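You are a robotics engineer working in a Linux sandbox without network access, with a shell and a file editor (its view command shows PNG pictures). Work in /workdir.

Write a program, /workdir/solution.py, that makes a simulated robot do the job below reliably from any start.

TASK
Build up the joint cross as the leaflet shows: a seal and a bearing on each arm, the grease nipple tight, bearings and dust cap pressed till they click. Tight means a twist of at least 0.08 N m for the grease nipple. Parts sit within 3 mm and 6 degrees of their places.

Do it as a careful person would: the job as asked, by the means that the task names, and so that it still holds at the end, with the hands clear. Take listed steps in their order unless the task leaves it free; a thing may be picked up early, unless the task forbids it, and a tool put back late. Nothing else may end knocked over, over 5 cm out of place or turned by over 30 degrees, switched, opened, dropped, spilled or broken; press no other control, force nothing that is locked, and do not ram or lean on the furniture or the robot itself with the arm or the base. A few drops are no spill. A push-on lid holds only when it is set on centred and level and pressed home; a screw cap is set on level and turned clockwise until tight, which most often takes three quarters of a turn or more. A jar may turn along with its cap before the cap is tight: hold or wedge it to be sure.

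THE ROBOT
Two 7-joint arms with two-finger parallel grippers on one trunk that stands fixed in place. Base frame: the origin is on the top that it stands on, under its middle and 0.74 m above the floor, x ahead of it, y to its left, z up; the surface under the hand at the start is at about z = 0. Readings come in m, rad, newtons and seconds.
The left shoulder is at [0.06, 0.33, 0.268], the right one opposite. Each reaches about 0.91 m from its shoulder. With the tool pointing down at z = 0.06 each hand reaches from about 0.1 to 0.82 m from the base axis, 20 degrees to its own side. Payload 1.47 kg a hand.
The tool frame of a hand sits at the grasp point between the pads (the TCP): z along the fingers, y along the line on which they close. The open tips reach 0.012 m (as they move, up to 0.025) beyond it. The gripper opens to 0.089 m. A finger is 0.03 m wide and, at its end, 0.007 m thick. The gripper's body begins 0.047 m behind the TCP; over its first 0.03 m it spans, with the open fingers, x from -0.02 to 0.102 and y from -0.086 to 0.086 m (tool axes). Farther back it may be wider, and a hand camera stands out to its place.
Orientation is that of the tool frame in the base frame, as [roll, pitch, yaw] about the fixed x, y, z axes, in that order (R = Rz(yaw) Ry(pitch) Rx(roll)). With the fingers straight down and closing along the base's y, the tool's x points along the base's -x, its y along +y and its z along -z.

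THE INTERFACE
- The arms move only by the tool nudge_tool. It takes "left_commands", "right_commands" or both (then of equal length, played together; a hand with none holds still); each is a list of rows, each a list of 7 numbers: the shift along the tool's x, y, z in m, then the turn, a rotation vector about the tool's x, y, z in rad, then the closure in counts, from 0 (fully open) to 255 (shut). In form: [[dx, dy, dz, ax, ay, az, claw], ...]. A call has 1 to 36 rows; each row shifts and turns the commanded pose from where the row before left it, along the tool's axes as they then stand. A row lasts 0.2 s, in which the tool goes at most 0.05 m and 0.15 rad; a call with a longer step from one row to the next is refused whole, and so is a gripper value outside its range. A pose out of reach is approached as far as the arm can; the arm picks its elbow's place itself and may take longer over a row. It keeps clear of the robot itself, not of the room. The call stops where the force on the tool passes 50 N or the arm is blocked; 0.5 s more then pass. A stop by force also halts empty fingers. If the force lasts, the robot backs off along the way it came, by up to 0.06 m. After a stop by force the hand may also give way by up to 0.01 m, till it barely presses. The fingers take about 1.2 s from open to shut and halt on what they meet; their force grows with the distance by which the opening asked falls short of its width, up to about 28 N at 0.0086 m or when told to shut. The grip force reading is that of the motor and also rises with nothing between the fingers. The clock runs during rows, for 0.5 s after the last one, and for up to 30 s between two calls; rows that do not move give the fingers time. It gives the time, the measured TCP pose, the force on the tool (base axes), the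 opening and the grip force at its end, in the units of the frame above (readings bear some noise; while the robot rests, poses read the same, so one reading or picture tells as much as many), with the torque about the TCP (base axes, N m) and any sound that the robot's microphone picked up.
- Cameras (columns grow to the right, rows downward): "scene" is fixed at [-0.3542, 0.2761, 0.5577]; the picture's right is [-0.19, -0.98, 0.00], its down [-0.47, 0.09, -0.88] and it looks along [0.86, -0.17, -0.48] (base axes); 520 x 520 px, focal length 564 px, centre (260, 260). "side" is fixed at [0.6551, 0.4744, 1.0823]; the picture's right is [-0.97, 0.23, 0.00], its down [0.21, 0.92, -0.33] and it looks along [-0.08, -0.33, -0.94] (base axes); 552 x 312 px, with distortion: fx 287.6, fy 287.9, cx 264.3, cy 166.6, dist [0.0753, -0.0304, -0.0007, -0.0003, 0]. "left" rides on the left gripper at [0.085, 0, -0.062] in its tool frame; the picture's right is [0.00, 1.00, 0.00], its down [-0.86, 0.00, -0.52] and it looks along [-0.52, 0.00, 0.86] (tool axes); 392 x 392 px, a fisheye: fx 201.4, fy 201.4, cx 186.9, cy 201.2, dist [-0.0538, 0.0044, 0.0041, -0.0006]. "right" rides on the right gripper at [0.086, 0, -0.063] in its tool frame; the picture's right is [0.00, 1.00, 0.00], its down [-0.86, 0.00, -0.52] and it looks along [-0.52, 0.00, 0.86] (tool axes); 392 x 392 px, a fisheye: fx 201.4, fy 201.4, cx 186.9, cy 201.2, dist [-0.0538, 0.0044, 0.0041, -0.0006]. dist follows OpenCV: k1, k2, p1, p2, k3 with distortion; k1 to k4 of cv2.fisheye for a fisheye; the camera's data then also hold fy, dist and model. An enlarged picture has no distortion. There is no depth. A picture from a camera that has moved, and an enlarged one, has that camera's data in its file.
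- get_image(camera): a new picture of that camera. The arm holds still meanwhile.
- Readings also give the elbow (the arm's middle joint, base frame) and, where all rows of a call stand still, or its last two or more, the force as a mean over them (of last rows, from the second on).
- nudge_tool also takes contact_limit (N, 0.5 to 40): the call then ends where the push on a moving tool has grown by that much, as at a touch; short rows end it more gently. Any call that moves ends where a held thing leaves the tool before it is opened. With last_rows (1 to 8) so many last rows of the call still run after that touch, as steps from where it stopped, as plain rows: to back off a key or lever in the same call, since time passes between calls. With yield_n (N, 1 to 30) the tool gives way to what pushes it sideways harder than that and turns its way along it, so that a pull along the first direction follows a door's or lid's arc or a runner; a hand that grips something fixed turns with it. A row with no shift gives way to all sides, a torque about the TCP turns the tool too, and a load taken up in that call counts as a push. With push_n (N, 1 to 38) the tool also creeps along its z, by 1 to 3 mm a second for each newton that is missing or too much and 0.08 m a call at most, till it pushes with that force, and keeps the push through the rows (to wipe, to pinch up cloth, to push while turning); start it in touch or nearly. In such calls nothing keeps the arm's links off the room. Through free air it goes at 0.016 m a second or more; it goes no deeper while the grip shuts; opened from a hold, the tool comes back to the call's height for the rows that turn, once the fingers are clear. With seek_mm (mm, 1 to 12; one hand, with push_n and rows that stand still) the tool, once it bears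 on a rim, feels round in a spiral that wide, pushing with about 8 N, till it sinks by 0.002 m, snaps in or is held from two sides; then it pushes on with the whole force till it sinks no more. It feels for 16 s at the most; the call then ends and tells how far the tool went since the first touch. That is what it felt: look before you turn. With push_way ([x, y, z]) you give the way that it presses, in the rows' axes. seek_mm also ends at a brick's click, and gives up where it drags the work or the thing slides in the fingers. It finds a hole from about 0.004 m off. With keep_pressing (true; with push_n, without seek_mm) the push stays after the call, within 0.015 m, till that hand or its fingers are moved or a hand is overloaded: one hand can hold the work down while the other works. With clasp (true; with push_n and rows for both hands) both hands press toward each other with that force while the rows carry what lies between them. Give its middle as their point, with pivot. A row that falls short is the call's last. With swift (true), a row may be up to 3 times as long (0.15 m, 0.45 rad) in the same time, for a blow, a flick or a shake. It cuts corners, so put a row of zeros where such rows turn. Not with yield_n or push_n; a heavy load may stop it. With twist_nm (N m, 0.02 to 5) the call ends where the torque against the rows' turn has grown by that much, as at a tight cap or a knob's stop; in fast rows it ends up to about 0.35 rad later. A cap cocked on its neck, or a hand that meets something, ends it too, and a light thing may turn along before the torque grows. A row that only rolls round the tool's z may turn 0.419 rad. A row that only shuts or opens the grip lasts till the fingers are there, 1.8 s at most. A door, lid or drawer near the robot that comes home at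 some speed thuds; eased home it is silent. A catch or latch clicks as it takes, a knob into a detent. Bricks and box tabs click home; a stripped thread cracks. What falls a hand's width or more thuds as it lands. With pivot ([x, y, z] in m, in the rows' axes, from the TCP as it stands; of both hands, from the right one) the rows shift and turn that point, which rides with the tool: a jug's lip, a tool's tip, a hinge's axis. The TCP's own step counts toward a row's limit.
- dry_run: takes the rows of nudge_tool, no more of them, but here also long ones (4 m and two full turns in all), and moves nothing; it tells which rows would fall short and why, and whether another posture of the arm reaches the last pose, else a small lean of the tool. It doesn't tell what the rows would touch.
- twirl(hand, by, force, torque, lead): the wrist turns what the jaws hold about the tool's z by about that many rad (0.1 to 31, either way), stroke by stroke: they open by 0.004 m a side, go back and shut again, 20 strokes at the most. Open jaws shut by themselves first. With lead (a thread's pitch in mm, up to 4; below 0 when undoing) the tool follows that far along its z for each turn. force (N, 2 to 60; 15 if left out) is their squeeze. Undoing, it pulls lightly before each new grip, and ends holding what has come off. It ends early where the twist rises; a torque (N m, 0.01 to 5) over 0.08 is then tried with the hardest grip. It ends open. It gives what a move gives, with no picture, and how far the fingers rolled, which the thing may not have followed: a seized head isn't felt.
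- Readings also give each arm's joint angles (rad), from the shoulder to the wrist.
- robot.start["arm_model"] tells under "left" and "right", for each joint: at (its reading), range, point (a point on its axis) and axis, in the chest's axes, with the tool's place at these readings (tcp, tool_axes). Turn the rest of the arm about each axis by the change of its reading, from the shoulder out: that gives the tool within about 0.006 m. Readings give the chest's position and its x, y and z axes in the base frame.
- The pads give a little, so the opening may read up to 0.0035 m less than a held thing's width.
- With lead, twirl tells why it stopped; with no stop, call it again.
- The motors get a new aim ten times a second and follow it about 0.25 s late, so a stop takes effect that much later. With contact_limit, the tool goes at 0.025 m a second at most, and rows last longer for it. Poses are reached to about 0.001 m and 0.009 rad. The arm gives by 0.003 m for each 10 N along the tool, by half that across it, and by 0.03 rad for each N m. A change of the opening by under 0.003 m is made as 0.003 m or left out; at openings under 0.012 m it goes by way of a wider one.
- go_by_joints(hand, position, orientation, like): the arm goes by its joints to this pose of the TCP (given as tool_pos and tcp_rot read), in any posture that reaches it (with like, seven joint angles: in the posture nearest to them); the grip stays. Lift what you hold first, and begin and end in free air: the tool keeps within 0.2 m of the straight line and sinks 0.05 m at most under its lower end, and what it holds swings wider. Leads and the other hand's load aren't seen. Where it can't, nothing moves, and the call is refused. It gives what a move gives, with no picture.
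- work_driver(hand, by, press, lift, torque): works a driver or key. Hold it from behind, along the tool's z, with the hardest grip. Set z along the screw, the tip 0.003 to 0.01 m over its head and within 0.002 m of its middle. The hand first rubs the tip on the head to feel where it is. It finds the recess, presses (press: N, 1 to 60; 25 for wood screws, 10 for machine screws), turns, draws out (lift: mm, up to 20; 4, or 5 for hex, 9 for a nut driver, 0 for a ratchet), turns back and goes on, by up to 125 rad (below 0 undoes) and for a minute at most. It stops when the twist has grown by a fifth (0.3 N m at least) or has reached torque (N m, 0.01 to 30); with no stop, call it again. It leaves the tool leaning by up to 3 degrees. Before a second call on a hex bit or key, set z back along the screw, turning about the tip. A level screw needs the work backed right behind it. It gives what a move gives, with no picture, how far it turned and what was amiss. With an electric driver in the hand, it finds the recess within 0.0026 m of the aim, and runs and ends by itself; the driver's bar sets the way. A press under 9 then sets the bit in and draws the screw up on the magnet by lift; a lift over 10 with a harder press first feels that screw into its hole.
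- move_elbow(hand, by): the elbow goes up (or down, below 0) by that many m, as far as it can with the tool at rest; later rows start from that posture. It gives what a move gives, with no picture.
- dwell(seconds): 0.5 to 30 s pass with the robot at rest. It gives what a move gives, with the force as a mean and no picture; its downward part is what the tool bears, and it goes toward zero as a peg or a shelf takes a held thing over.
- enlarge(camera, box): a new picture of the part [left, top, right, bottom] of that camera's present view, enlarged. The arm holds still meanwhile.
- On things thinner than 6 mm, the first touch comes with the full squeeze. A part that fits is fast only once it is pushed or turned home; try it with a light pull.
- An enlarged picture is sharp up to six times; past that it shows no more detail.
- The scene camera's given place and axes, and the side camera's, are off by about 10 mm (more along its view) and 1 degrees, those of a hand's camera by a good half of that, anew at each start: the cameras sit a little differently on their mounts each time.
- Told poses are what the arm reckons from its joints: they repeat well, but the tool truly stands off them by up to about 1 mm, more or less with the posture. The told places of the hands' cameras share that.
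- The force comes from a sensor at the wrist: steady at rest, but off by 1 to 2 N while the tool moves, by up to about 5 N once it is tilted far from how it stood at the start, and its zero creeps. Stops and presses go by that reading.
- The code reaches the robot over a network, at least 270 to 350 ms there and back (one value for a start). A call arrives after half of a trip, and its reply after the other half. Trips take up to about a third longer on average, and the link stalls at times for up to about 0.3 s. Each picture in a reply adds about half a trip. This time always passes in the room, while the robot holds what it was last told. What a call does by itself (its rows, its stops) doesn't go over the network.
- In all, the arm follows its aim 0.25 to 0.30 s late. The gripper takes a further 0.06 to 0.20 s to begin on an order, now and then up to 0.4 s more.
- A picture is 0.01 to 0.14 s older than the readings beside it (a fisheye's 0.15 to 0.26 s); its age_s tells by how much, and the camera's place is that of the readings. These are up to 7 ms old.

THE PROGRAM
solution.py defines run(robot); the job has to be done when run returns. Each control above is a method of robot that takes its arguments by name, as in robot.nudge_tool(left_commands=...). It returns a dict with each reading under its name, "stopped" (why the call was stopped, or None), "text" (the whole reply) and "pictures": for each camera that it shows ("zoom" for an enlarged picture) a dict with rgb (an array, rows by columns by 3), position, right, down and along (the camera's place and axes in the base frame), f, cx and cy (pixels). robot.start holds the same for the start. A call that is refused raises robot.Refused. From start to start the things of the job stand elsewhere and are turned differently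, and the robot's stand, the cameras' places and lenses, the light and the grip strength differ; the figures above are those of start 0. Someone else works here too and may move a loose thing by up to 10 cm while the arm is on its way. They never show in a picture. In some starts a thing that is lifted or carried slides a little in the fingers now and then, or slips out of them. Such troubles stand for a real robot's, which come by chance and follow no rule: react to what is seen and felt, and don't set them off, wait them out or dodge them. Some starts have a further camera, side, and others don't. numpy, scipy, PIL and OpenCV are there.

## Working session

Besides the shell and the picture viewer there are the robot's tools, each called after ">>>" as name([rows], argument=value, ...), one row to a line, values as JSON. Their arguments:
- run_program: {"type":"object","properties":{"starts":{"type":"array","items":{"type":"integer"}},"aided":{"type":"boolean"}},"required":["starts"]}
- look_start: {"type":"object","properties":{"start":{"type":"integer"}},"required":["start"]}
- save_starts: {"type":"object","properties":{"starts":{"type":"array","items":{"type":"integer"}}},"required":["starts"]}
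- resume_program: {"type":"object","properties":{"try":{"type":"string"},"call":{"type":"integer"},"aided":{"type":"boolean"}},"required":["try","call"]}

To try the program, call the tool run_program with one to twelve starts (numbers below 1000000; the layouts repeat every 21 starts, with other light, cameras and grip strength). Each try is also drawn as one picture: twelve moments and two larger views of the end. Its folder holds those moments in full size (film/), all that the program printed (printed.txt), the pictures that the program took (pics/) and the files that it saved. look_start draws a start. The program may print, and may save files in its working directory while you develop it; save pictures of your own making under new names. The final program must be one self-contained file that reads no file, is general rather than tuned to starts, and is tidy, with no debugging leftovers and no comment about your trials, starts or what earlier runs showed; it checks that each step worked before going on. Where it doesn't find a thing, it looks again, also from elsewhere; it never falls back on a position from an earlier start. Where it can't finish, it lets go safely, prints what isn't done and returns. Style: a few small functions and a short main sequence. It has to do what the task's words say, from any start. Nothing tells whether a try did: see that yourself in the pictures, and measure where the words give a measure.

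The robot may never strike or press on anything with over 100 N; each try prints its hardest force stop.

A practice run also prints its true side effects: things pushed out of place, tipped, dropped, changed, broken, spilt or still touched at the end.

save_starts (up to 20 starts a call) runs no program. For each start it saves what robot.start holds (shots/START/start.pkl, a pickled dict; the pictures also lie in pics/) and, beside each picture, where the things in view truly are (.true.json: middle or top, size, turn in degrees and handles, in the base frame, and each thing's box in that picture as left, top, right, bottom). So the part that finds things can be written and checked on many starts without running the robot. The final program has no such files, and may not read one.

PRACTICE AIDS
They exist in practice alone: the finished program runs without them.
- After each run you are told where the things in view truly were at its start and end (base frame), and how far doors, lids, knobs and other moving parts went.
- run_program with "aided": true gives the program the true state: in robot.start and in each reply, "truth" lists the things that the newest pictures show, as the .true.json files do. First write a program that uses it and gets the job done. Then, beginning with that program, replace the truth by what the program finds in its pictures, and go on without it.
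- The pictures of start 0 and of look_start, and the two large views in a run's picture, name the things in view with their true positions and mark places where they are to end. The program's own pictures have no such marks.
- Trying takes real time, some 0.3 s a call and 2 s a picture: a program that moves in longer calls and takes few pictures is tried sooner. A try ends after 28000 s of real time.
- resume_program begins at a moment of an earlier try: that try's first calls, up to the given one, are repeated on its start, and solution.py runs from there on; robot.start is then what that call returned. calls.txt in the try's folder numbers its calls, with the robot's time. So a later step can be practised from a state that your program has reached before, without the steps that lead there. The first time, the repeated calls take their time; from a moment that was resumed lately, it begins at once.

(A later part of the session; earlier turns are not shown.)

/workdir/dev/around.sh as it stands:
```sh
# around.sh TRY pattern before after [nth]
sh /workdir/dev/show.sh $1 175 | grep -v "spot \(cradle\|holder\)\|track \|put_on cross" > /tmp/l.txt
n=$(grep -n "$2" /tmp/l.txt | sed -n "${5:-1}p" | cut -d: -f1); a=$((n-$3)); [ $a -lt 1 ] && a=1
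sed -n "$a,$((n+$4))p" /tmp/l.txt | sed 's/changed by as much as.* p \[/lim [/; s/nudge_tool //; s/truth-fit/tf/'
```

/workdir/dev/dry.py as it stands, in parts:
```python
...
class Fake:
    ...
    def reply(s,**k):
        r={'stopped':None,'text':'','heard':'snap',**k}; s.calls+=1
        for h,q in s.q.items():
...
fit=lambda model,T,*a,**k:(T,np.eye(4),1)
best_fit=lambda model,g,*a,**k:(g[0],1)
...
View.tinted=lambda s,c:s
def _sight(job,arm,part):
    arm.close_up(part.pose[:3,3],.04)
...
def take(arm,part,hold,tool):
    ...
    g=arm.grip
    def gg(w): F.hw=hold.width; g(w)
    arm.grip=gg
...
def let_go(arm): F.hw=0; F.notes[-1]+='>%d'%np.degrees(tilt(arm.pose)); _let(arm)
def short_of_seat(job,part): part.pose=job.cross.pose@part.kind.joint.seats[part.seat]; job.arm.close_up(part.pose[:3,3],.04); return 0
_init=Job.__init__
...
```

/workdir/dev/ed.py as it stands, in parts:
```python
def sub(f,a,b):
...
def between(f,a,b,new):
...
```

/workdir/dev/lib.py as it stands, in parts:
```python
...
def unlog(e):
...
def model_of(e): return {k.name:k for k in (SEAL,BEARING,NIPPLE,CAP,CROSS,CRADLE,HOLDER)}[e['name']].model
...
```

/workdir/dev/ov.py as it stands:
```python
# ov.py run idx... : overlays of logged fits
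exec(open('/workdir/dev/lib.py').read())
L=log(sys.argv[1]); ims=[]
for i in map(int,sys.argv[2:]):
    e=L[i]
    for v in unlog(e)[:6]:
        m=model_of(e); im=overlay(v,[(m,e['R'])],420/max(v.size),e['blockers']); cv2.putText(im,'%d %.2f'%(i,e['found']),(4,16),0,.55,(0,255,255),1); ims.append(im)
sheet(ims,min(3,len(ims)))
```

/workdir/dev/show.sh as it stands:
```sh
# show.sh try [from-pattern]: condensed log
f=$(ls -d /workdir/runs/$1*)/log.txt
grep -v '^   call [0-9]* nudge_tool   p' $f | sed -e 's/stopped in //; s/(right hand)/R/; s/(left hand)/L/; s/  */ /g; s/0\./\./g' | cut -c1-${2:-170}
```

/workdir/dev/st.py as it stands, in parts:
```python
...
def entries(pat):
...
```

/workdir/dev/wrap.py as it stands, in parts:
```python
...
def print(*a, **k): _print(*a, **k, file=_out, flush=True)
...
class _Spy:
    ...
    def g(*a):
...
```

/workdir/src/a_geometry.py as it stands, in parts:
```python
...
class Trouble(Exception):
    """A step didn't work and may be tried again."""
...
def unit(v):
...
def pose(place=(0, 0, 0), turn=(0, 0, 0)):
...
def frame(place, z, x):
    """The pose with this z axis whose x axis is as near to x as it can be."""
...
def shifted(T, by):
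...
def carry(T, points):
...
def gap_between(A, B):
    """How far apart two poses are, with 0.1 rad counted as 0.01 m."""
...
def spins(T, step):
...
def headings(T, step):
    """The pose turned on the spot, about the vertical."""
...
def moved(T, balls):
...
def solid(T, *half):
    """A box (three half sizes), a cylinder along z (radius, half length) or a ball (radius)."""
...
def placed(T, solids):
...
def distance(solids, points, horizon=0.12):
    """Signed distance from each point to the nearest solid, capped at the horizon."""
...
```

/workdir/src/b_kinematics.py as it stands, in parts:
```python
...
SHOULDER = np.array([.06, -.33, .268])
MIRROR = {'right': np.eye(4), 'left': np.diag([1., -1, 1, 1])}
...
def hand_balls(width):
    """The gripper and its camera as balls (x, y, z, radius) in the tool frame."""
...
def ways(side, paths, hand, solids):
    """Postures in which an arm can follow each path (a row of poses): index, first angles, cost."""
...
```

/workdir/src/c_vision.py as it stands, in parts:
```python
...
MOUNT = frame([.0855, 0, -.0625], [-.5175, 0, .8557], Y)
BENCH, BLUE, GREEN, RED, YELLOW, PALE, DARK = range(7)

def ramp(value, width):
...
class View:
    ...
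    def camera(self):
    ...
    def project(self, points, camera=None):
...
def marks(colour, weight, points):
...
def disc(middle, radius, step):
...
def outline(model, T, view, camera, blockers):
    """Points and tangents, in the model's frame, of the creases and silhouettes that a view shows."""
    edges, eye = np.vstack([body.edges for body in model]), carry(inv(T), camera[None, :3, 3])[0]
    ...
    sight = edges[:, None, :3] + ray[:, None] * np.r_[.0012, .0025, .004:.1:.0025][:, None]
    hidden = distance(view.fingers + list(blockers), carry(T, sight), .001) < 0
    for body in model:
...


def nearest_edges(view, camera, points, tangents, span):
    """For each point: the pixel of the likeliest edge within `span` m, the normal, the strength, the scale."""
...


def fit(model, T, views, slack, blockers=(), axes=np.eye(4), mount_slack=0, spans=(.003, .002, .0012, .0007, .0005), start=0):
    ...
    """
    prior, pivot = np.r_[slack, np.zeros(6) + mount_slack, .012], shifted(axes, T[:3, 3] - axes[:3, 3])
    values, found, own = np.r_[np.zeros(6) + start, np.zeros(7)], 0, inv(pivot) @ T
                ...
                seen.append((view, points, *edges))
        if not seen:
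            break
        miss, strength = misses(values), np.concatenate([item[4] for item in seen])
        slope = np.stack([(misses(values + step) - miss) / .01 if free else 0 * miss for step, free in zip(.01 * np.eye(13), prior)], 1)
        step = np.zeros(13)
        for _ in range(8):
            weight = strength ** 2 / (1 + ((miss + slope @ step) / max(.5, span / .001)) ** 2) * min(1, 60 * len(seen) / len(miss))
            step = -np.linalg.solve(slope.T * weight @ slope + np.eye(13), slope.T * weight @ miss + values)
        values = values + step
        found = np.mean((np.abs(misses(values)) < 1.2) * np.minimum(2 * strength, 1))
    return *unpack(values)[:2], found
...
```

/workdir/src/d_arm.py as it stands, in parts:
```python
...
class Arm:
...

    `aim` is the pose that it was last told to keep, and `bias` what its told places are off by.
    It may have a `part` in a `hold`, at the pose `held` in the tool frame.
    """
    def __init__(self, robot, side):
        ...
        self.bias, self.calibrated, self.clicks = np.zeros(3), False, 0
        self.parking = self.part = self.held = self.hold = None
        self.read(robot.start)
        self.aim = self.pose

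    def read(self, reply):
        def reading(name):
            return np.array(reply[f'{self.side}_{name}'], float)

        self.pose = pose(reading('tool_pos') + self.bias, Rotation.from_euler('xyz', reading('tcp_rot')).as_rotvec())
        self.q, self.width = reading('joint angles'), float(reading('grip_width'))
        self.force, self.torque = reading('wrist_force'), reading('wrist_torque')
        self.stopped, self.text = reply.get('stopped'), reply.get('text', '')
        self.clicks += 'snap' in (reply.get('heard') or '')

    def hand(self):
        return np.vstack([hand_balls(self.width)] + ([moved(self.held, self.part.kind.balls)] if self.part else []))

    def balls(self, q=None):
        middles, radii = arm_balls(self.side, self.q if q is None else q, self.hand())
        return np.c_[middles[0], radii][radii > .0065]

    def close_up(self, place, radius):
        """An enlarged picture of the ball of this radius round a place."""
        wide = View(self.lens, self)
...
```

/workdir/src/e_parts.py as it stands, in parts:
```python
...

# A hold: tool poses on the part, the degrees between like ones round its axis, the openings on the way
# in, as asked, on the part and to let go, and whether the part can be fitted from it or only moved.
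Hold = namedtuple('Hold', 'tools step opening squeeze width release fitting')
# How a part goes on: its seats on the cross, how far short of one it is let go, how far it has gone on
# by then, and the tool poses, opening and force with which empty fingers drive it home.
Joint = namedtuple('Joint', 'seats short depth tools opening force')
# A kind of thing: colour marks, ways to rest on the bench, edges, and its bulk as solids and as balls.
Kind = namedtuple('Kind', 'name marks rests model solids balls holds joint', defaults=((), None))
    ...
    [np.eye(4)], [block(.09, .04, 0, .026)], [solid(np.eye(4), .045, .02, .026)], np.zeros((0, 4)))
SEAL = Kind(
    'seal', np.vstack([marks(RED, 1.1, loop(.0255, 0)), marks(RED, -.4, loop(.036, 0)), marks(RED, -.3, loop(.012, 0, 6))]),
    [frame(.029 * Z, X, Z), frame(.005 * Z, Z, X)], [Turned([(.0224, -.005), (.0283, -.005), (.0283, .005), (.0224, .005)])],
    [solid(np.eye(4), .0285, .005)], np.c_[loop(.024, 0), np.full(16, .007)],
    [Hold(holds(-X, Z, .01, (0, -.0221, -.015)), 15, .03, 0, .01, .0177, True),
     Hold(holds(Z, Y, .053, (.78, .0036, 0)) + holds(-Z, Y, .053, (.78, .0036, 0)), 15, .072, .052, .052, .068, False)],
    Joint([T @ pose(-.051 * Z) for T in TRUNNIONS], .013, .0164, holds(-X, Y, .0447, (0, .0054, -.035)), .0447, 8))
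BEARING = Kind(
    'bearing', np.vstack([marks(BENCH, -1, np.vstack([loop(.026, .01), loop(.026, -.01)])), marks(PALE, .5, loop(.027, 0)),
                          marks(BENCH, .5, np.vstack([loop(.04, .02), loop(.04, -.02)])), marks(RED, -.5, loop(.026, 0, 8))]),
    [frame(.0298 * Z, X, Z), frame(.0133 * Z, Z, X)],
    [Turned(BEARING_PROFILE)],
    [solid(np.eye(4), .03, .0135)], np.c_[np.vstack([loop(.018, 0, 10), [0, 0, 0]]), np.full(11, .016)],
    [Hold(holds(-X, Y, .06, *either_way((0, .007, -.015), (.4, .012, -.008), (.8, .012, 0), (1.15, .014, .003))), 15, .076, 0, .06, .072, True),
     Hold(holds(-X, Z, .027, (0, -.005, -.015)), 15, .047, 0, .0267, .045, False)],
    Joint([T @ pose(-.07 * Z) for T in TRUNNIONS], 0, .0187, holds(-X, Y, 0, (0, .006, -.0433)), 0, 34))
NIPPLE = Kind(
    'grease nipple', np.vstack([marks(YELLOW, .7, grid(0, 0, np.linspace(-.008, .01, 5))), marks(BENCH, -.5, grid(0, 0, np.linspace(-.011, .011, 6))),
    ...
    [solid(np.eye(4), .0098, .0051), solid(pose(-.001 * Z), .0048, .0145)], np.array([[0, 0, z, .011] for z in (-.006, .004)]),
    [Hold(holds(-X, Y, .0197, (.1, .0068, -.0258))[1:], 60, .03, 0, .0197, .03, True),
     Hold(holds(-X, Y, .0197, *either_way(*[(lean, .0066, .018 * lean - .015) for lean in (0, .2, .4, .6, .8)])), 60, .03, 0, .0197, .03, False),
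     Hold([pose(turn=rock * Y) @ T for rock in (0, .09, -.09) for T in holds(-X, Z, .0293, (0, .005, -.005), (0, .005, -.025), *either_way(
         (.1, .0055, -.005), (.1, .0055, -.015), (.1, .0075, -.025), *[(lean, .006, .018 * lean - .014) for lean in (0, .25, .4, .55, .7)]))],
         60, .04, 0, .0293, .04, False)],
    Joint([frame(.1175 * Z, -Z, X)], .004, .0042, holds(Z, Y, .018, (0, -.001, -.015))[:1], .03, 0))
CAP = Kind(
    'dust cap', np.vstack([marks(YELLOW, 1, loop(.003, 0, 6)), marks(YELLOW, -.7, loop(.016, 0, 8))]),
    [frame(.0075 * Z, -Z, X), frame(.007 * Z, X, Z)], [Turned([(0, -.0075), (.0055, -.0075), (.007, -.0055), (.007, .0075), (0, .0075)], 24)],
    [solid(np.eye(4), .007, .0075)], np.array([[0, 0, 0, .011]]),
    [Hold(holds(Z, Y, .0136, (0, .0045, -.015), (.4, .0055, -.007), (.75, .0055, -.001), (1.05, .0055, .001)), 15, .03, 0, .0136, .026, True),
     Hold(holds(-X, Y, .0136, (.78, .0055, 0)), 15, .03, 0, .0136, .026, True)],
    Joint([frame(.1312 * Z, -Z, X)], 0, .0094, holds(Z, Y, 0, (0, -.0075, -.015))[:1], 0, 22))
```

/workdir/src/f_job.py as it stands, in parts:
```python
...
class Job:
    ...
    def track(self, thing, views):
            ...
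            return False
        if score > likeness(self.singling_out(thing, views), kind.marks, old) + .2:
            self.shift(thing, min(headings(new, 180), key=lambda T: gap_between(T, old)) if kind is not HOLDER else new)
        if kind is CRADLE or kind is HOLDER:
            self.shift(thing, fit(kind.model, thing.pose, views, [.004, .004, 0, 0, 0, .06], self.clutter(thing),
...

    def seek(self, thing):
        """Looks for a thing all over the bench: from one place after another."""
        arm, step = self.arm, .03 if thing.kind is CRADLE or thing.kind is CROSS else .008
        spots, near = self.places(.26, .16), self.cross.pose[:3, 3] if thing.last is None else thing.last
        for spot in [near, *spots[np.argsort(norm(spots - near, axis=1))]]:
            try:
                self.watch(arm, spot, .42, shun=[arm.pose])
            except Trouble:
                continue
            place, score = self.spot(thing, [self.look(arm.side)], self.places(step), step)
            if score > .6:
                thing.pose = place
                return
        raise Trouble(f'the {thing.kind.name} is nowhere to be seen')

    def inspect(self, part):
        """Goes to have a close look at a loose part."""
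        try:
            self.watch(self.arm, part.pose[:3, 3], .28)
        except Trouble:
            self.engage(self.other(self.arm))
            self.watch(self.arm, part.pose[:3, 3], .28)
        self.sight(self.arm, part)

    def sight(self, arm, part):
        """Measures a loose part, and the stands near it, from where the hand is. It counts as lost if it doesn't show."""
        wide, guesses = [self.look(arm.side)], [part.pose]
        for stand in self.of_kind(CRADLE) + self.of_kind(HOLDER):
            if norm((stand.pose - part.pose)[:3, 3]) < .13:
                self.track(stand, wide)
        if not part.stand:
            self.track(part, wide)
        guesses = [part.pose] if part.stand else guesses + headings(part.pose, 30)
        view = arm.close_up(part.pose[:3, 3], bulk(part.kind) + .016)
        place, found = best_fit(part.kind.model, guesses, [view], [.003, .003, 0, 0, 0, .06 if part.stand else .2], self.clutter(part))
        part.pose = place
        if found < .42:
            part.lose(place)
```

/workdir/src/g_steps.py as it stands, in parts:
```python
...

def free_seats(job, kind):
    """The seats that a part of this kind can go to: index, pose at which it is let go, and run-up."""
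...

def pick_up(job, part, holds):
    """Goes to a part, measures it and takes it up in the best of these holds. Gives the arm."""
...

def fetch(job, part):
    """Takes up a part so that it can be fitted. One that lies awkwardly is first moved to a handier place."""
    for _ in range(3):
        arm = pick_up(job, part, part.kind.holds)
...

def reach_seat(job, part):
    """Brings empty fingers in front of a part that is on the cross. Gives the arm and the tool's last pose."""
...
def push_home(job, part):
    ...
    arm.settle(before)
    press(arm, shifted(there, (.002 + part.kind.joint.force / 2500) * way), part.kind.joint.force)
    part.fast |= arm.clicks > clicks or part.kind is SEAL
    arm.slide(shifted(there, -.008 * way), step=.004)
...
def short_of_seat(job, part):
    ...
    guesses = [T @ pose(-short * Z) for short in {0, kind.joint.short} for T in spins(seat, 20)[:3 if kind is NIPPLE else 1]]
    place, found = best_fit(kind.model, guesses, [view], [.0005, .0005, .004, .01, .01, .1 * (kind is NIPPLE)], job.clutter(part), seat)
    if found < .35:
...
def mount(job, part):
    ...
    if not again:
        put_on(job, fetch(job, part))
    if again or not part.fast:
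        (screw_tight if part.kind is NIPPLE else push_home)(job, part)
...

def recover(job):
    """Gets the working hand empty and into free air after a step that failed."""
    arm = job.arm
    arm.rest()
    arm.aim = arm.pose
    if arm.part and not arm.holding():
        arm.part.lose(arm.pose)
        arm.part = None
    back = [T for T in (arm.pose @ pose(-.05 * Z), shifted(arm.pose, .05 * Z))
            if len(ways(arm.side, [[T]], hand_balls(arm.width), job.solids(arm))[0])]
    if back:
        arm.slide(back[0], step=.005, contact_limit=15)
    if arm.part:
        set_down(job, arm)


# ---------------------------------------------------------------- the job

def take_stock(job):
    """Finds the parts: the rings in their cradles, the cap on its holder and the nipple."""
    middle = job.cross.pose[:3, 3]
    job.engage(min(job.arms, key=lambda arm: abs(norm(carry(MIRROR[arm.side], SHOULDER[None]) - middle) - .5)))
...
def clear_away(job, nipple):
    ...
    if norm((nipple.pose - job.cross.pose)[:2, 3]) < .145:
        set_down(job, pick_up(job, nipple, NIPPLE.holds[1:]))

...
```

View /workdir/dev/t.png

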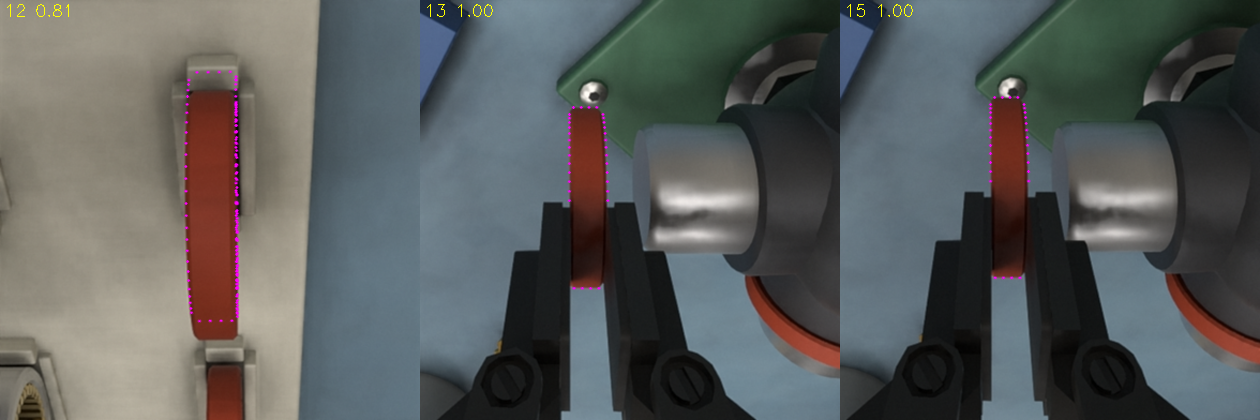

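```bash
cd /workdir; export OMP_NUM_THREADS=1; python3 - <<'E'
exec(open('/workdir/dev/ed.py').read())
sub('V','''        miss, strength = misses(values), np.concatenate([item[4] for item in seen])
''','''        normals, strength = (np.concatenate([item[k] for item in seen]) for k in (3, 4))
        miss, rarity = misses(values), np.mean((normals @ normals.T) ** 8 + .05, 1) ** -1
        rarity = rarity / rarity.mean()
''')
sub('V',"weight = strength ** 2 / (1","weight = rarity * strength ** 2 / (1")
sub('V',"found = np.mean((np.abs","found = np.mean(rarity * (np.abs")
sub('V',"+ mount_slack, .012]","+ mount_slack, SWELL]")
sub('V',"BENCH, BLUE,","SWELL = .012\nBENCH, BLUE,")
E
cat > dev/h1.py <<'E'
exec(open('/workdir/dev/st.py').read().split("if __name__")[0])
name=sys.argv[1]
S=[e for e in entries('018') if e['name']==name and e['fn']=='measure_held' and e['n']==0 and e['step']=='put_on' and (e['run'],e['i'])!=('018_start26',173)]
for SWELL,sl in ((.012,.001),(.012,.003),(.004,.003),(1e-9,.003)):
    b=[];f=[]
    for e in S:
        R,found=best_fit(model_of(e),[e['T']],unlog(e),[sl,.0003,sl,.01,.04,.01],e['blockers'],e['axes']); b.append((e['truth']-R[:3,3])@e['axes'][:3,:3]*1000); f.append(found)
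    b=np.array(b); print(name,SWELL,sl,'med',np.median(b,0).round(1),'std',b.std(0).round(2),'z range',np.sort(b[:,2])[[0,1,-3,-2,-1]].round(1),'found',np.percentile(f,[0,10,50]).round(2))
E
python3 dev/h1.py seal & python3 dev/h1.py bearing; wait
```

```text
seal 0.012 0.001 med [-0.9  0.   1. ] std [0.93 0.72 0.91] z range [-0.4 -0.3  3.4  3.6  3.9] found [0.85 0.92 0.98]
seal 0.012 0.003 med [-1.4  0.   1.9] std [0.73 0.72 0.55] z range [0.6 0.7 2.9 3.  3.1] found [0.84 0.91 0.97]
seal 0.004 0.003 med [-1.6  0.   2.2] std [0.71 0.72 0.54] z range [0.8 1.  3.  3.5 3.5] found [0.84 0.91 0.97]
seal 1e-09 0.003 med [-1.6  0.   2.3] std [0.71 0.72 0.55] z range [0.9 1.  3.1 3.6 3.6] found [0.84 0.91 0.97]
bearing 0.012 0.001 med [ 0.6 -0.1  0.3] std [0.95 0.72 0.45] z range [-0.7 -0.5  0.8  0.9  0.9] found [0.72 0.78 0.83]
bearing 0.012 0.003 med [ 0.9 -0.  -0.2] std [0.99 0.72 0.53] z range [-1.3 -1.1  0.5  0.6  1. ] found [0.76 0.78 0.84]
bearing 0.004 0.003 med [ 1.1 -0.  -0.2] std [1.06 0.73 0.62] z range [-1.6 -1.5  0.4  0.8  1.2] found [0.74 0.79 0.84]
bearing 1e-09 0.003 med [ 1.1 -0.  -0.2] std [1.1  0.73 0.65] z range [-1.7 -1.6  0.4  0.8  1.2] found [0.74 0.78 0.84]
```

```bash
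cd /workdir; export OMP_NUM_THREADS=1; cat > dev/h2.py <<'E'
exec(open('/workdir/dev/st.py').read().split("if __name__")[0])
E=[e for e in entries('018') if e['name']=='seal' and not e['run'].endswith('26')]
SWELL=.006
r=float(sys.argv[1]); M=[Turned([(.0224, -.005), (r, -.005), (r, .005), (.0224, .005)])]
for fn in ('measure_held','sight','short_of_seat'):
    S=[e for e in E if e['fn']==fn and e['n']<2 and (fn!='sight' or e['T'][2,3]>.03)][:50]
    b=[];f=[]
    for e in S:
        sl=[.003,.0003,.003,.01,.04,.01] if fn=='measure_held' else e['slack']
        R,found=best_fit(M,[e['T']],unlog(e),sl,e['blockers'],e['axes']); b.append((e['truth']-R[:3,3])@e['axes'][:3,:3]*1000); f.append(found)
    b=np.array(b); print(r,fn,len(S),'med',np.median(b,0).round(1),'std',b.std(0).round(2),'max',np.abs(b).max(0).round(1),'found',np.percentile(f,[0,10,50]).round(2))
E
python3 dev/h2.py .0283 & python3 dev/h2.py .0288; wait; sh dev/around.sh 018_start23 "stopped on its way" 3 14; python3 dev/ov.py 018_start23 20 22 24
```

```text
0.0288 measure_held 50 med [-0.3 -0.2  0.4] std [0.87 0.76 0.88] max [3.  2.2 5.5] found [0.83 0.89 1.  ]
0.0288 sight 50 med [-0.1  0.3  0. ] std [0.58 0.64 0.  ] max [1.6 2.1 0. ] found [0.72 0.85 0.95]
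0.0288 short_of_seat 41 med [-0.6 -0.1  0.5] std [0.51 0.7  0.88] max [1.2 2.  2.3] found [0.64 0.72 0.78]
0.0283 measure_held 50 med [-1.6 -0.3  2.2] std [0.88 0.76 0.86] max [4.1 2.2 6.7] found [0.84 0.9  0.97]
0.0283 sight 50 med [-0.1  0.3  0. ] std [0.63 0.65 0.  ] max [1.6 2.  0. ] found [0.67 0.75 0.9 ]
0.0283 short_of_seat 41 med [-0.8  0.   0.5] std [0.49 0.72 0.79] max [1.1 2.  2.2] found [0.66 0.71 0.76]
[143 t316] take right seal hold 0 tilt 45
[147 t327] put_on w .0099
 call 150 go_by_joints stopped R: the held thing left the {'heard': 'thud, thud', 'stopped (right hand)': 'the held thing left the tool; the commanded pose is now the measured
the right arm was stopped on its way
[150 t332] recover !!!!
[152 t337] mount ==== seal
 spot seal 1.06 [.241 .202 .005] x [-.25 -.97 . ] z [. . 1.]
 spot seal 1.07 [.242 .202 .005] x [ .83 -.55 . ] z [. . 1.]
 #23 sight seal found .55 at [.2425 .1998 .005 ] moved [ 1.9 -2.6 . ] turn [ . . -1.387] tf [ .5 -.8 . ]
 spot seal 1.07 [.243 .202 .005] x [.75 .66 . ] z [. . 1.]
 #24 sight seal found .56 at [.2425 .1997 .005 ] moved [ . -.1 . ] turn [. . .506] tf [ .5 -.7 . ]
 spot seal 1.07 [.242 .202 .005] x [-.44 .9 . ] z [. . 1.]
 #25 sight seal found .57 at [.2424 .1997 .005 ] moved [-.1 . . ] turn [. . 1.031] tf [ .6 -.7 . ]
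 spot seal 1.07 [.243 .202 .005] x [-.9 .44 . ] z [. . 1.]
 #26 sight seal found .56 at [.2424 .1997 .005 ] moved [ . -. .] turn [ . . -.317] tf [ .6 -.7 . ]
 spot seal 1.07 [.243 .202 .005] x [-.66 .75 . ] z [. . 1.]
 #27 sight seal found .56 at [.2424 .1997 .005 ] moved [-. -. .] turn [ . . -.028] tf [ .6 -.7 . ]
 spot seal 1.07 [.244 .202 .005] x [-.44 -.9 . ] z [. . 1.]
```

```bash
cd /workdir; export OMP_NUM_THREADS=1
python3 - <<'E'
exec(open('/workdir/dev/ed.py').read())
# vision
sub('V',"SWELL = .012\n","")
sub('V',"+ mount_slack, SWELL]","+ mount_slack, .006]")
sub('V','''    """Points and tangents, in the model's frame, of the creases and silhouettes that a view shows."""''','''    """Points and tangents, in the model's frame, of the creases and silhouettes that a view shows, if it shows enough."""''')
between('V',"    hidden = distance(view.fingers","def nearest_edges",'''    plain = ~np.any([body.contains(sight).any(1) for body in model], 0)
    edges, sight = edges[plain], sight[plain]
    points = carry(T, edges[:, :3])
    shown = ((distance(view.fingers + list(blockers), carry(T, sight), .001) > 0).all(1) & (points[:, 2] > -.002)
             & np.isfinite(view.project(points, camera)[1]))
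    edges = edges[shown & (shown.sum() > .15 * len(shown))]
    return edges[:, :3], edges[:, 3:6]


''')
sub('V','''        if not seen:
            break
''','''        if not seen:
            return T, np.eye(4), 0
''')
# arm
sub('D','''            self.aim = self.pose

    def holding(self):
        return self.part is not None and abs(self.width - self.hold.width) < .0042
''','''            self.aim = self.pose
        self.idle = self.force

    def feel(self, goal, way, force):
        """Goes on from rest by small steps, giving way sideways, till a click or a force. Gives how far short it ended."""
        clicks = self.clicks
        for _ in range(30):
            felt, short = self.force - self.idle, (goal - self.pose)[:3, 3] @ way
            push = -felt @ way
            if short < .0005 or push > force or self.clicks > clicks or self.stopped:
                break
            ahead, aside = min(short + .0003, .0003 * (force + 2 - push), .004), felt + push * way
            self.slide(shifted(self.aim, ahead * way + .0003 * aside * ramp(norm(aside) - 1.2, 1)), step=.002)
        return short

    def ease_off(self, way):
        self.slide(shifted(self.pose, -.0005 * way), step=.004)

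    def holding(self):
        return self.part is not None and self.width > .002 and abs(self.width - self.hold.width) < .0042
''')
sub('D',"self.parking = self.part = self.held = self.hold = None","self.parking = self.idle = self.part = self.held = self.hold = None")
sub('D',"""`aim` is the pose that it was last told to keep, and `bias` what its told places are off by.
    It may have a `part` in a `hold`, at the pose `held` in the tool frame.""","""`aim` is the pose that it was last told to keep, `bias` what its told places are off by, and `idle` the
    force that it last felt in free air. It may have a `part` in a `hold`, at the pose `held` in the tool frame.""")
# parts
between('P',"SEAL = Kind(","NIPPLE = Kind(",'''SEAL = Kind(
    'seal', np.vstack([marks(RED, 1.1, loop(.0255, 0)), marks(RED, -.4, loop(.036, 0)), marks(RED, -.3, loop(.012, 0, 6))]),
    [frame(.005 * Z, Z, X), frame(.029 * Z, X, Z)], [Turned([(.0224, -.005), (.0288, -.005), (.0288, .005), (.0224, .005)])],
    [solid(np.eye(4), .0288, .005)], np.c_[loop(.024, 0), np.full(16, .007)],
    [Hold(holds(-X, Z, .01, (0, -.0221, -.015)), 15, .03, .01, .0177, True),
     Hold([pose(.0256 * Y) @ T for T in holds(-Z, Y, .0064, *either_way((.78, .003, 0), (.3, .003, -.004)))], 15, .02, .0064, .016, False)],
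    Joint([T @ pose(-.051 * Z) for T in TRUNNIONS], .0155, .0139, holds(-X, Y, .0447, (0, .0054, -.035)), .0447, 8))
BEARING = Kind(
    'bearing', np.vstack([marks(BENCH, -1, np.vstack([loop(.026, .01), loop(.026, -.01)])), marks(PALE, .5, loop(.027, 0)),
                          marks(BENCH, .5, np.vstack([loop(.04, .02), loop(.04, -.02)])), marks(RED, -.5, loop(.026, 0, 8))]),
    [frame(.0133 * Z, -Z, X), frame(.0133 * Z, Z, X), frame(.0298 * Z, X, Z)], [Turned(BEARING_PROFILE)],
    [solid(np.eye(4), .03, .0135)], np.c_[np.vstack([loop(.018, 0, 10), [0, 0, 0]]), np.full(11, .016)],
    [Hold(holds(-X, Y, .06, *either_way((0, .007, -.015), (.4, .012, -.008), (.8, .012, 0), (1.15, .014, .003)))
          + [T for down in (Z, -Z) for T in holds(down, Y, .06, (.78, .009, -.002), (.4, .009, -.009))], 15, .076, .06, .072, True),
     Hold(holds(-X, Z, .027, (0, -.005, -.015)), 15, .047, .0267, .045, False)],
    Joint([T @ pose(-.07 * Z) for T in TRUNNIONS], 0, .0187, holds(-X, Y, 0, (0, .006, -.0433)), 0, 32))
''')
sub('P',"[1:], 60, .03, 0, .0197, .03, True)","[1:], 60, .03, .0197, .03, True)")
sub('P',"60, .03, 0, .0197, .03, False)","60, .03, .0197, .03, False)")
sub('P',"60, .04, 0, .0293","60, .04, .0293")
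sub('P',"[:1], .03, 0))","[:1], .03, 5))")
sub('P',"[frame(.0075 * Z, -Z, X), frame(.007 * Z, X, Z)]","[frame(.0075 * Z, -Z, X), frame(.007 * Z, X, Z), frame(.0075 * Z, Z, X)]")
between('P',"    [Hold(holds(Z, Y, .0136, (0, .0045","    Joint([frame(.1312",'''    [Hold(holds(Z, Y, .0136, (0, .0045, -.015), (.4, .0055, -.007), (.75, .0055, -.001), (1.05, .0055, .001))
          + holds(-X, Y, .0136, *either_way((.78, .0052, 0))) + holds(-Z, Y, .0136, (.78, .0055, 0)), 15, .03, .0136, .026, True)],
''')
between('P',"# A hold: tool poses","# How a part goes on",'''# A hold: tool poses on the part, the degrees between like ones round its axis, the openings on the way
# in, on the part and to let go, and whether the part can be fitted from it or only moved.
Hold = namedtuple('Hold', 'tools step opening width release fitting')
''')
sub('P',"ways to rest on the bench, edges,","ways to rest on the bench (the handiest first), edges,")
# job
between('J',"    def seek(self, thing):",None,'''    def seek(self, thing):
        """Looks for a thing all over the bench, from one place after another, till a close look bears it out."""
        step = .03 if thing.kind is CRADLE or thing.kind is CROSS else .008
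        near = self.cross.pose[:3, 3] if thing.last is None else thing.last
        places, spots, before = self.places(step), self.places(.26, .16), []
        for spot in [near, near, near, *spots[np.argsort(norm(spots - near, axis=1))]]:
            try:
                self.watch(self.arm, spot, .42, shun=before[-2:])
            except Trouble:
                continue
            before.append(self.arm.pose)
            view = self.look(self.arm.side)
            place, score = self.spot(thing, [view], places[np.isfinite(view.project(places)[1])], step)
            if score > .6:
                thing.pose = place
                if not thing.kind.holds or self.inspect(thing):
                    return
                places = places[norm(places[:, :2] - place[:2, 3], axis=1) > .03]
        raise Trouble(f'the {thing.kind.name} is nowhere to be seen')

    def follow_stands(self, part, views):
        for stand in self.of_kind(CRADLE) + self.of_kind(HOLDER):
            if norm((stand.pose - part.pose)[:3, 3]) < .14:
                self.track(stand, views)

    def inspect(self, part):
        """Goes to see how a loose part lies. Tells whether it is there; else it counts as lost."""
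        kind, place = part.kind, part.pose[:3, 3]
        for arm in (self.arm, self.other(self.arm)):
            try:
                self.engage(arm)
                self.watch(arm, place, .2, shun=[arm.pose])
                break
            except Trouble:
                pass
        wide = [self.look(self.arm.side)]
        self.follow_stands(part, wide)
        spots = [self.spot(part, wide, disc(place, .03, .006), .006, [rest]) for rest in kind.rests]
        view = self.arm.close_up(max(spots, key=lambda spot: spot[1])[0][:3, 3], bulk(kind) + .02)
        guesses = [T for spot, _ in spots for T in headings(spot, 30 if abs(spot[2, 2]) < .5 else 180)]
        place, found = best_fit(kind.model, guesses, [view], [.004, .004, .004, .1, .1, .2], self.clutter(part))
        if found < .5:
            part.lose(part.pose)
            return False
        rest = min(kind.rests, key=lambda rest: abs(rest[2, 2] - place[2, 2]))
        alone = distance(self.clutter(part), place[:3, 3]) > bulk(kind) + .01
        if alone or (abs(place[2, 3] - rest[2, 3]) < .004 and abs(place[2, 2] - rest[2, 2]) < .09):
            ray, axis = place[:3, 3] - view.camera()[:3, 3], place[:3, 2]
            place = pose(place[:3, 3] + ray * (rest[2, 3] - place[2, 3]) / ray[2] - rest[:3, 3], np.arctan2(axis[1], axis[0]) * Z) @ rest
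        part.pose, part.stand = place, None
        return True

    def sight(self, arm, part):
        """Measures where a loose part now is, from where the hand is. It counts as lost if it doesn't show."""
        wide, old = [self.look(arm.side)], part.pose
        self.follow_stands(part, wide)
        if not part.stand:
            self.track(part, wide)
        guesses = [part.pose] if part.stand else [old] + headings(part.pose, 360 if abs(old[2, 2]) > .5 else 30 if part.kind is NIPPLE else 90)
        view = arm.close_up(part.pose[:3, 3], bulk(part.kind) + .016)
        place, found = best_fit(part.kind.model, guesses, [view], [.003, .003, 0, 0, 0, .04 if part.stand else .2], self.clutter(part))
        part.pose = frame(place[:3, 3], place[:3, 2], old[:3, 0])
        if found < .42:
            part.lose(old)
''')
sub('J',"if score > likeness(self.singling_out(thing, views), kind.marks, old) + .2:\n            self.shift(thing, min(headings(new, 180), key=lambda T: gap_between(T, old)) if kind is not HOLDER else new)",
"if score > likeness(self.singling_out(thing, views), kind.marks, old) + .2:\n            alike = headings(new, 360 if kind is HOLDER else 180 if kind is CRADLE or abs(old[2, 2]) < .5 else 10)\n            self.shift(thing, min(alike, key=lambda T: gap_between(T, old)))")
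sub('J',"alike = headings(new, 360 if kind is HOLDER else 180 if kind is CRADLE or abs(old[2, 2]) < .5 else 10)","alike = headings(new, 360 if kind is HOLDER else 10 if kind.holds and abs(old[2, 2]) > .5 else 180)")
# steps
between('G',"def free_seats(","def pick_up(",'''# A place to bring a part to: the seat's index or the stand, the pose, the last stretch of the way, the drawback.
Goal = namedtuple('Goal', 'site pose run_up cost')


def free_seats(job, kind):
    """The seats that a part of this kind can go to."""
    taken, joint = [part.seat for part in job.of_kind(kind)], kind.joint
    seats = [(k, job.cross.pose @ seat @ pose(-joint.short * Z)) for k, seat in enumerate(joint.seats) if k not in taken]
    return [Goal(k, T, (joint.depth + .013) * T[:3, 2], 0) for k, T in seats]


def free_rests(job, part, arm):
    """Handy places to set a part down: empty slots, and roomy places on the bench."""
    kind, shoulder = part.kind, carry(MIRROR[arm.side], SHOULDER[None] * [1, 1, 0])
    others = job.clutter(part, *job.of_kind(CRADLE))
    slots = [(cradle, cradle.pose @ slot) for cradle in job.of_kind(CRADLE) for slot in SLOTS.get(kind.name, ())]
    goals = [Goal(cradle, T, -.03 * Z, 6 * max(norm(T[:3, 3] - shoulder) - .6, 0)) for cradle, T in slots if distance(others, T[:3, 3]) > .025]
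    places = job.places(.04, .1)
    room = distance(job.solids(arm, part, parked=True), places + .02 * Z, .14) - .3 * np.abs(norm(places - shoulder, axis=1) - .48)
    for place, (k, rest) in product(places[np.argsort(-room)[:12:6]], enumerate(kind.rests)):
        goals += [Goal(None, T, -.03 * Z, k + 3 * bool(slots)) for T in headings(shifted(rest, place), 45 if abs(rest[2, 2]) < .5 else 360)]
    return goals


def deliveries(goals, held, step):
    """Tool paths that bring a part, held in this way, to one of the goals: paths, goals and costs."""
    found = [(place_path(T @ inv(held), goal.run_up), goal) for goal in goals for T in spins(goal.pose, step) if tilt(T @ inv(held)) < 1.6]
    return [path for path, _ in found], [goal for _, goal in found], np.array([goal.cost + .7 * tilt(path[2]) for path, goal in found])


def delivery_cost(arm, hold, tool, goals, solids, most):
    """The cost of the easiest delivery from a hold, looked for among the cheap goals first."""
    paths, _, costs = deliveries(goals, inv(tool), max(hold.step, 30))
    least = np.inf
    for batch in np.array_split(np.argsort(costs), len(costs) // 40 + 1):
        if len(batch) and costs[batch[0]] + .3 < min(least, most):
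            index, _, cost = ways(arm.side, [paths[k] for k in batch], hand_balls(hold.release), solids)
            least = min([least, *(cost + costs[batch][index])])
    return least


def plan(job, part, to_fit):
    """The best way to take a part: arm, hold, tool pose on the part, and whether it can then be fitted. Or None."""
    best, least = None, np.inf
    choices = [(1.5 * (arm is not job.arm) + 2.5 * (not direct) + 3 * part.balked.count(arm) + part.failures * job.random.uniform(0, 1),
                arm, hold, direct) for arm in job.arms for hold in part.kind.holds for direct in {False, to_fit and hold.fitting}]
    for extra, arm, hold, direct in sorted(choices, key=lambda choice: choice[0]):
        if extra > least:
            break
        solids, picks = job.solids(arm, part, parked=True), []
        for tool in hold.tools:
            tools = [T @ tool for T in spins(np.eye(4), hold.step) if tilt(part.pose @ T @ tool) < 1.25]
            if tools:
                index, _, cost = ways(arm.side, [pick_path(part.pose @ T) for T in tools], hand_balls(hold.opening), solids)
                cost = cost + [.7 * tilt(part.pose @ tools[k]) for k in index] + part.failures * job.random.uniform(0, .5, len(cost))
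                picks += [(extra + cost.min(), tools[index[cost.argmin()]])] if len(cost) else []
        goals = free_seats(job, part.kind) if direct else free_rests(job, part, arm)
        for cost, tool in sorted(picks, key=lambda pick: pick[0]):
            cost += delivery_cost(arm, hold, tool, goals, solids, least - cost)
            if cost < least:
                best, least = (arm, hold, tool, direct), cost
    return best


# ---------------------------------------------------------------- handling a part

def take(arm, part, hold, tool):
    """Grips a part that has just been measured, and lifts it."""
    above, _, there, lifted = pick_path(part.pose @ tool)
    arm.settle(above)
    if not arm.slide(there, step=.005, rest=2, contact_limit=10):
        raise Trouble(f'the fingers met something on their way to the {part.kind.name}')
    arm.grip(0)
    arm.part, arm.hold, arm.held = part, hold, inv(tool)
    if not arm.holding():
        arm.part = None
        arm.grip(hold.opening)
        raise Trouble(f'the fingers missed the {part.kind.name}')
    part.pose = part.stand = None
    arm.slide(lifted, step=.008)


''')
between('G',"def pick_up(","def reach_seat(",'''def pick_up(job, part, to_fit):
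    """Goes to a part, measures it and takes it up. Tells whether it can be fitted from that hold."""
    for _ in range(5):
        if part.pose is None:
            job.seek(part)
        choice, expected = plan(job, part, to_fit), part.pose
        if choice is None:
            if job.inspect(part) and norm((expected - part.pose)[:3, 3]) < .002:
                raise Trouble(f'no hand can get at the {part.kind.name}')
            continue
        arm, hold, tool, direct = choice
        job.engage(arm)
        arm.grip(hold.opening)
        try:
            job.go(arm, [pick_path(expected @ tool)], but=[part])
        except Trouble:
            part.balked.append(arm)
            raise
        arm.rest()
        job.sight(arm, part)
        if part.pose is not None and gap_between(expected, part.pose) < .04 and len(
                ways(arm.side, [pick_path(part.pose @ tool)], hand_balls(hold.opening), job.solids(arm, part))[0]):
            take(arm, part, hold, tool)
            return direct
    raise Trouble(f'the {part.kind.name} could not be taken up')


def fetch(job, part):
    """Takes up a part so that it can be fitted. One that lies awkwardly is first moved to a handier place."""
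    for _ in range(4):
        if pick_up(job, part, True):
            return
        set_down(job, job.arm)
    raise Trouble(f'the {part.kind.name} cannot be held for fitting')


def bring(job, arm, goals, step):
    """Carries the held part to the run-up of the easiest goal, and gives that goal."""
    paths, goals, costs = deliveries(goals, arm.held, step)
    if not paths or not arm.holding():
        raise Trouble(f'the {arm.part.kind.name} cannot be carried on')
    best = job.go(arm, paths, arm.hold.release, costs=costs)
    if not arm.slide(paths[best][1], step=.005, rest=3, contact_limit=12):
        raise Trouble(f'the {arm.part.kind.name} did not get to its place')
    return goals[best]


def measure_held(job, arm, goal):
    """Measures how the part lies in the fingers, and gives the picture, which shows the way to the goal too."""
    kind, place = arm.part.kind, arm.pose @ arm.held
    view = arm.close_up(.7 * place[:3, 3] + .3 * goal[:3, 3], bulk(kind) + .025)
    slack = np.array([.003, .0005, .003, .015, .08, .015]) * min(bulk(kind) / .03, 1) ** np.array([1, 0, 1, 0, 0, 0])
    place, found = best_fit(kind.model, spins(place, 30)[:2 if kind is NIPPLE else 1], [view], slack, job.clutter(), arm.pose)
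    if found < .45 or not arm.holding():
        raise Trouble(f'the {kind.name} is not in the fingers as it should be')
    arm.held = inv(arm.pose) @ place
    return view


def lined_up(arm, goal):
    """The tool pose that puts the held part on the goal, turned no more than that takes."""
    return frame(goal[:3, 3], goal[:3, 2], (arm.pose @ arm.held)[:3, 0]) @ inv(arm.held)


def let_go(arm):
    arm.part.pose, arm.part = arm.pose @ arm.held, None
    arm.grip(arm.hold.release)
    arm.slide(arm.aim @ pose(-.06 * Z), step=.008, rest=3)


def set_down(job, arm, blind=False):
    """Stands the held part in an empty slot or lays it on the bench; there only, if it can't be measured."""
    part = arm.part
    stand, goal, run_up, _ = bring(job, arm, [goal for goal in free_rests(job, part, arm) if not (blind and goal.site)], arm.hold.step)
    if stand:
        slot = inv(stand.pose) @ goal
        job.track(stand, [job.look(arm.side)])
        goal = stand.pose @ slot
    if not blind:
        measure_held(job, arm, goal)
    there = lined_up(arm, goal)
    arm.settle(shifted(there, -run_up / 2))
    arm.slide(shifted(there, -.0005 * Z), step=.001, contact_limit=5)
    let_go(arm)
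    part.pose, part.stand = goal, stand
    if blind:
        part.lose(goal)


def put_on(job, arm):
    """Puts the held part on a free seat of the cross, presses it on and lets go."""
    part, joint = arm.part, arm.part.kind.joint
    seat, goal, run_up, _ = bring(job, arm, free_seats(job, part.kind), 15)
    way, clicks = unit(run_up), arm.clicks
    for miss in (0, .0008, .0014, .002):
        view, (model, blockers) = measure_held(job, arm, goal), job.cross_model()
        cross, _, found = fit(model, job.cross.pose, [view], [.0006, .0006, .0003, 0, 0, 0],
                              blockers + placed(arm.pose @ arm.held, part.kind.solids), spans=(.0015, .001, .0007, .0005))
        # A seal that comes a little high stretches over its arm; one that comes low is stopped by the fingers.
        aside = miss * unit(np.cross(way, job.random.normal(size=3))) + (part.kind is SEAL) * (.0007 + miss) * Z
        there = shifted(lined_up(arm, goal), aside + (found > .4) * (cross - job.cross.pose)[:3, 3])
        arm.settle(shifted(there, -(joint.depth + .003) * way))
        if arm.feel(shifted(there, -.3 * joint.depth * way), way, min(joint.force, 10)) < .2 * joint.depth and arm.holding():
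            break
        arm.slide(shifted(there, -run_up), step=.005, rest=3)
    else:
        raise Trouble(f'the {part.kind.name} does not go on')
    if arm.clicks == clicks:
        arm.feel(shifted(there, .0025 * way), way, joint.force)
    arm.ease_off(way)
    part.seat, part.fast = seat, arm.clicks > clicks
    let_go(arm)


''')
sub('G','''    press(arm, shifted(there, (.002 + part.kind.joint.force / 2500) * way), part.kind.joint.force)
''','''    arm.feel(shifted(there, .004 * way), way, part.kind.joint.force)
''')
sub('G',"        put_on(job, fetch(job, part))\n","        fetch(job, part)\n        put_on(job, job.arm)\n")
between('G',"def recover(job):","# ---------------------------------------------------------------- the job",'''def recover(job):
    """Gets the working hand empty and into free air after a step that failed."""
    arm = job.arm
    for blind in (False, False, True, True, True):
        arm.rest()
        arm.aim = arm.pose
        if arm.part and not arm.holding():
            arm.part.lose(arm.pose)
            arm.part = None
        for back in (arm.pose @ pose(-.05 * Z), shifted(arm.pose, .05 * Z)):
            if len(ways(arm.side, [[back]], hand_balls(arm.width), job.solids(arm))[0]):
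                arm.slide(back, step=.005, contact_limit=15)
                break
        try:
            return arm.part and set_down(job, arm, blind)
        except Trouble as trouble:
            print(trouble)
    raise Trouble('the hand cannot be cleared')


''')
sub('G',"        set_down(job, pick_up(job, nipple, NIPPLE.holds[1:]))","        pick_up(job, nipple, False)\n        set_down(job, job.arm)")
sub('G',"[.0005, .0005, .004, .01, .01, .1 * (kind is NIPPLE)]","[.0005, .0005, .004, .01, .01, .1 * (kind is NIPPLE)]")
sub('Y',"def _sight(job,arm,part):","Job.inspect=lambda job,part:True\ndef _sight(job,arm,part):")
sub('Y',"'heard':'snap',","'heard':'',")
sub('Y',"def short_of_seat(job,part): ","def short_of_seat(job,part): part.fast=True; ")
sub('Y',"F.hw=hold.width; g(w)","F.hw=hold.width*(w==0); g(w)")
E
(python3 dev/dry.py 0 3 5 > dev/o1 2>&1 & python3 dev/dry.py 7 10 11 12 > dev/o2 2>&1; wait); cat dev/o1 dev/o2 | uniq -c | cut -c5-260; sh dev/around.sh 018_start32 "==== dust cap" 0 9;  sh dev/around.sh 018_start30 "nipple is not home" 12 6
```

```text
  1 0 t16 calls 376 low 0.043 Ls0/0>0 Ls0/0>0 Ls0/15>0 Ls0/30>0 Lb0/0>0 Lb0/15>0 Lb0/15>14 Lb0/37>22 Lg2/5>5 Lg0/5>84 twirl36 Ld0/0>0
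  1 the right arm finds no way
  1 3 t39 calls 431 low 0.032 Lg2/22>22 Ls0/14>0 Ls0/0>0 Ls0/0>0 Ls0/0>14 Lb0/0>0 Lb0/0>0 Lb0/0>14 Lb0/47>52 Lg0/5>84 twirl36 Ld0/22>22
  1 5 t15 calls 385 low 0.043 Ls0/0>0 Ls0/0>0 Ls0/15>0 Ls0/45>0 Lb0/0>0 Lb0/0>0 Lb0/15>0 Lb1/30>0 Lb0/0>0 Lg0/5>84 twirl36 Ld0/0>0
  1 7 t17 calls 382 low 0.043 Rg2/5>5 Rs0/0>0 Rs0/0>0 Rs0/0>0 Rs0/30>29 Rb0/0>0 Rb0/0>0 Rb0/0>0 Rb0/30>29 Rg0/5>84 twirl36 Rd0/0>0
  1 10 t16 calls 418 low 0.018 Rg1/0>0 Rs0/0>0 Rs0/0>0 Rs0/0>15 Ls0/0>15 Lb0/0>0 Lb0/0>15 Lb0/27>27 Lb0/37>27 Rg0/5>84 twirl36 Rd0/60>60
  1 11 t16 calls 386 low 0.024 Rg1/0>0 Rs0/0>0 Rs0/0>0 Rs0/0>14 Rs0/15>29 Rb0/45>45 Rb0/0>0 Rb0/0>0 Rb0/0>15 Rg0/5>84 twirl36 Rd0/42>42
  1 12 t14 calls 384 low 0.043 Rs0/15>0 Rs0/0>0 Rs0/15>14 Rs0/30>14 Rb0/0>0 Rb0/0>0 Rb0/0>30 Rb0/0>30 Rg0/5>84 twirl36 Rd0/0>0
[327 t807] mount ==== dust cap
 #51 sight dust cap found .23 at [ .884 -.244 .0335] moved [13.3 1.2 . ] turn [. . .002] tf [7. 5. .5]
 spot dust cap .95 [ .892 -.235 .008] x [-.21 .98 . ] z [ . . -1.]
 spot dust cap .97 [ .917 -.227 .007] x [-.32 .95 . ] z [ . . -1.]
 #53 sight dust cap found .67 at [ .9186 -.2323 .0075] moved [26.6 2.5 -. ] turn [. . 1.167] tf [-27.6 -6.7 26.5]
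 spot dust cap .98 [ .92 -.224 .007] x [-.81 -.59 . ] z [ . . -1.]
 #55 sight dust cap found 1.00 at [ .9171 -.2222 .0075] moved [-1.5 1.1 -. ] turn [. . .817] tf [-26.1 -16.8 26.5]
 spot dust cap .98 [ .918 -.221 .007] x [.98 .21 . ] z [ . . -1.]
 #57 sight dust cap found 1.00 at [ .9174 -.2236 .0075] moved [ .3 -1.4 . ] turn [. . .013] tf [-26.4 -15.4 26.5]
 spot dust cap .98 [ .918 -.223 .007] x [-.61 -.79 . ] z [ . . -1.]
 #60 short_of_seat bearing found .88 at [.419 .0936 .0781] moved [.1 .3 .2] turn [-. -.002 . ] tf [ 1. .4 -.1]
[352 t764] mount ==== grease nipple
 spot grease nipple 1.07 [.551 .295 .008] x [. . 1.] z [ .09 -1. . ]
 #61 sight grease nipple found .76 at [.5502 .2941 .0085] moved [-.2 .1 . ] turn [ . . -.003] tf [-.2 1.9 .5]
[358 t774] take left grease nipple hold 0 tilt 5
[364 t791] put_on w .0196
 #62 measure_held grease nipple found .73 at [.3703 .0448 .1374] moved [-.4 .2 .3] turn [ .001 -.026 . ] tf [-.3 .2 2.6]
[374 t812] screw_tight 
 #64 short_of_seat grease nipple found .63 at [.3701 .0443 .1208] moved [ . -.4 -3.3] turn [ . -.005 .255] tf [-.1 .7 2.2]
 call 384 twirl {'fingers rolled': 16.005, 'strokes': 6} p [.37 .0443 .1408] F [-.3, -.7, -.1] w .026
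 call 385 twirl the twist at the wrist rose to the torque ask {'fingers rolled': 8.936, 'strokes': 6} p [.3697 .0448 .1389] F [-.4, -.8, .0] w .026
 #65 short_of_seat grease nipple found .57 at [.3701 .0438 .1008] moved [ .4 -.4 16.7] turn [-.003 -.002 .702] tf [-.1 1.2 18.2]
the grease nipple is not home
[388 t932] recover !!!!
[390 t939] mount ==== grease nipple
[390 t939] screw_tight 
 #66 short_of_seat grease nipple found .53 at [.3698 .0442 .1173] moved [ .1 -.1 .2] turn [ .002 -.001 .225] tf [.2 .8 1.7]
 call 399 twirl the twist at the wrist rose to the torque ask {'fingers rolled': .0, 'strokes': 2} p [.37 .0444 .1436] F [-.6, -.6, -.4] w .026
 #67 short_of_seat grease nipple found .58 at [.3695 .0442 .1172] moved [.1 .1 .3] turn [.001 .001 .251] tf [.5 .8 1.8]
```

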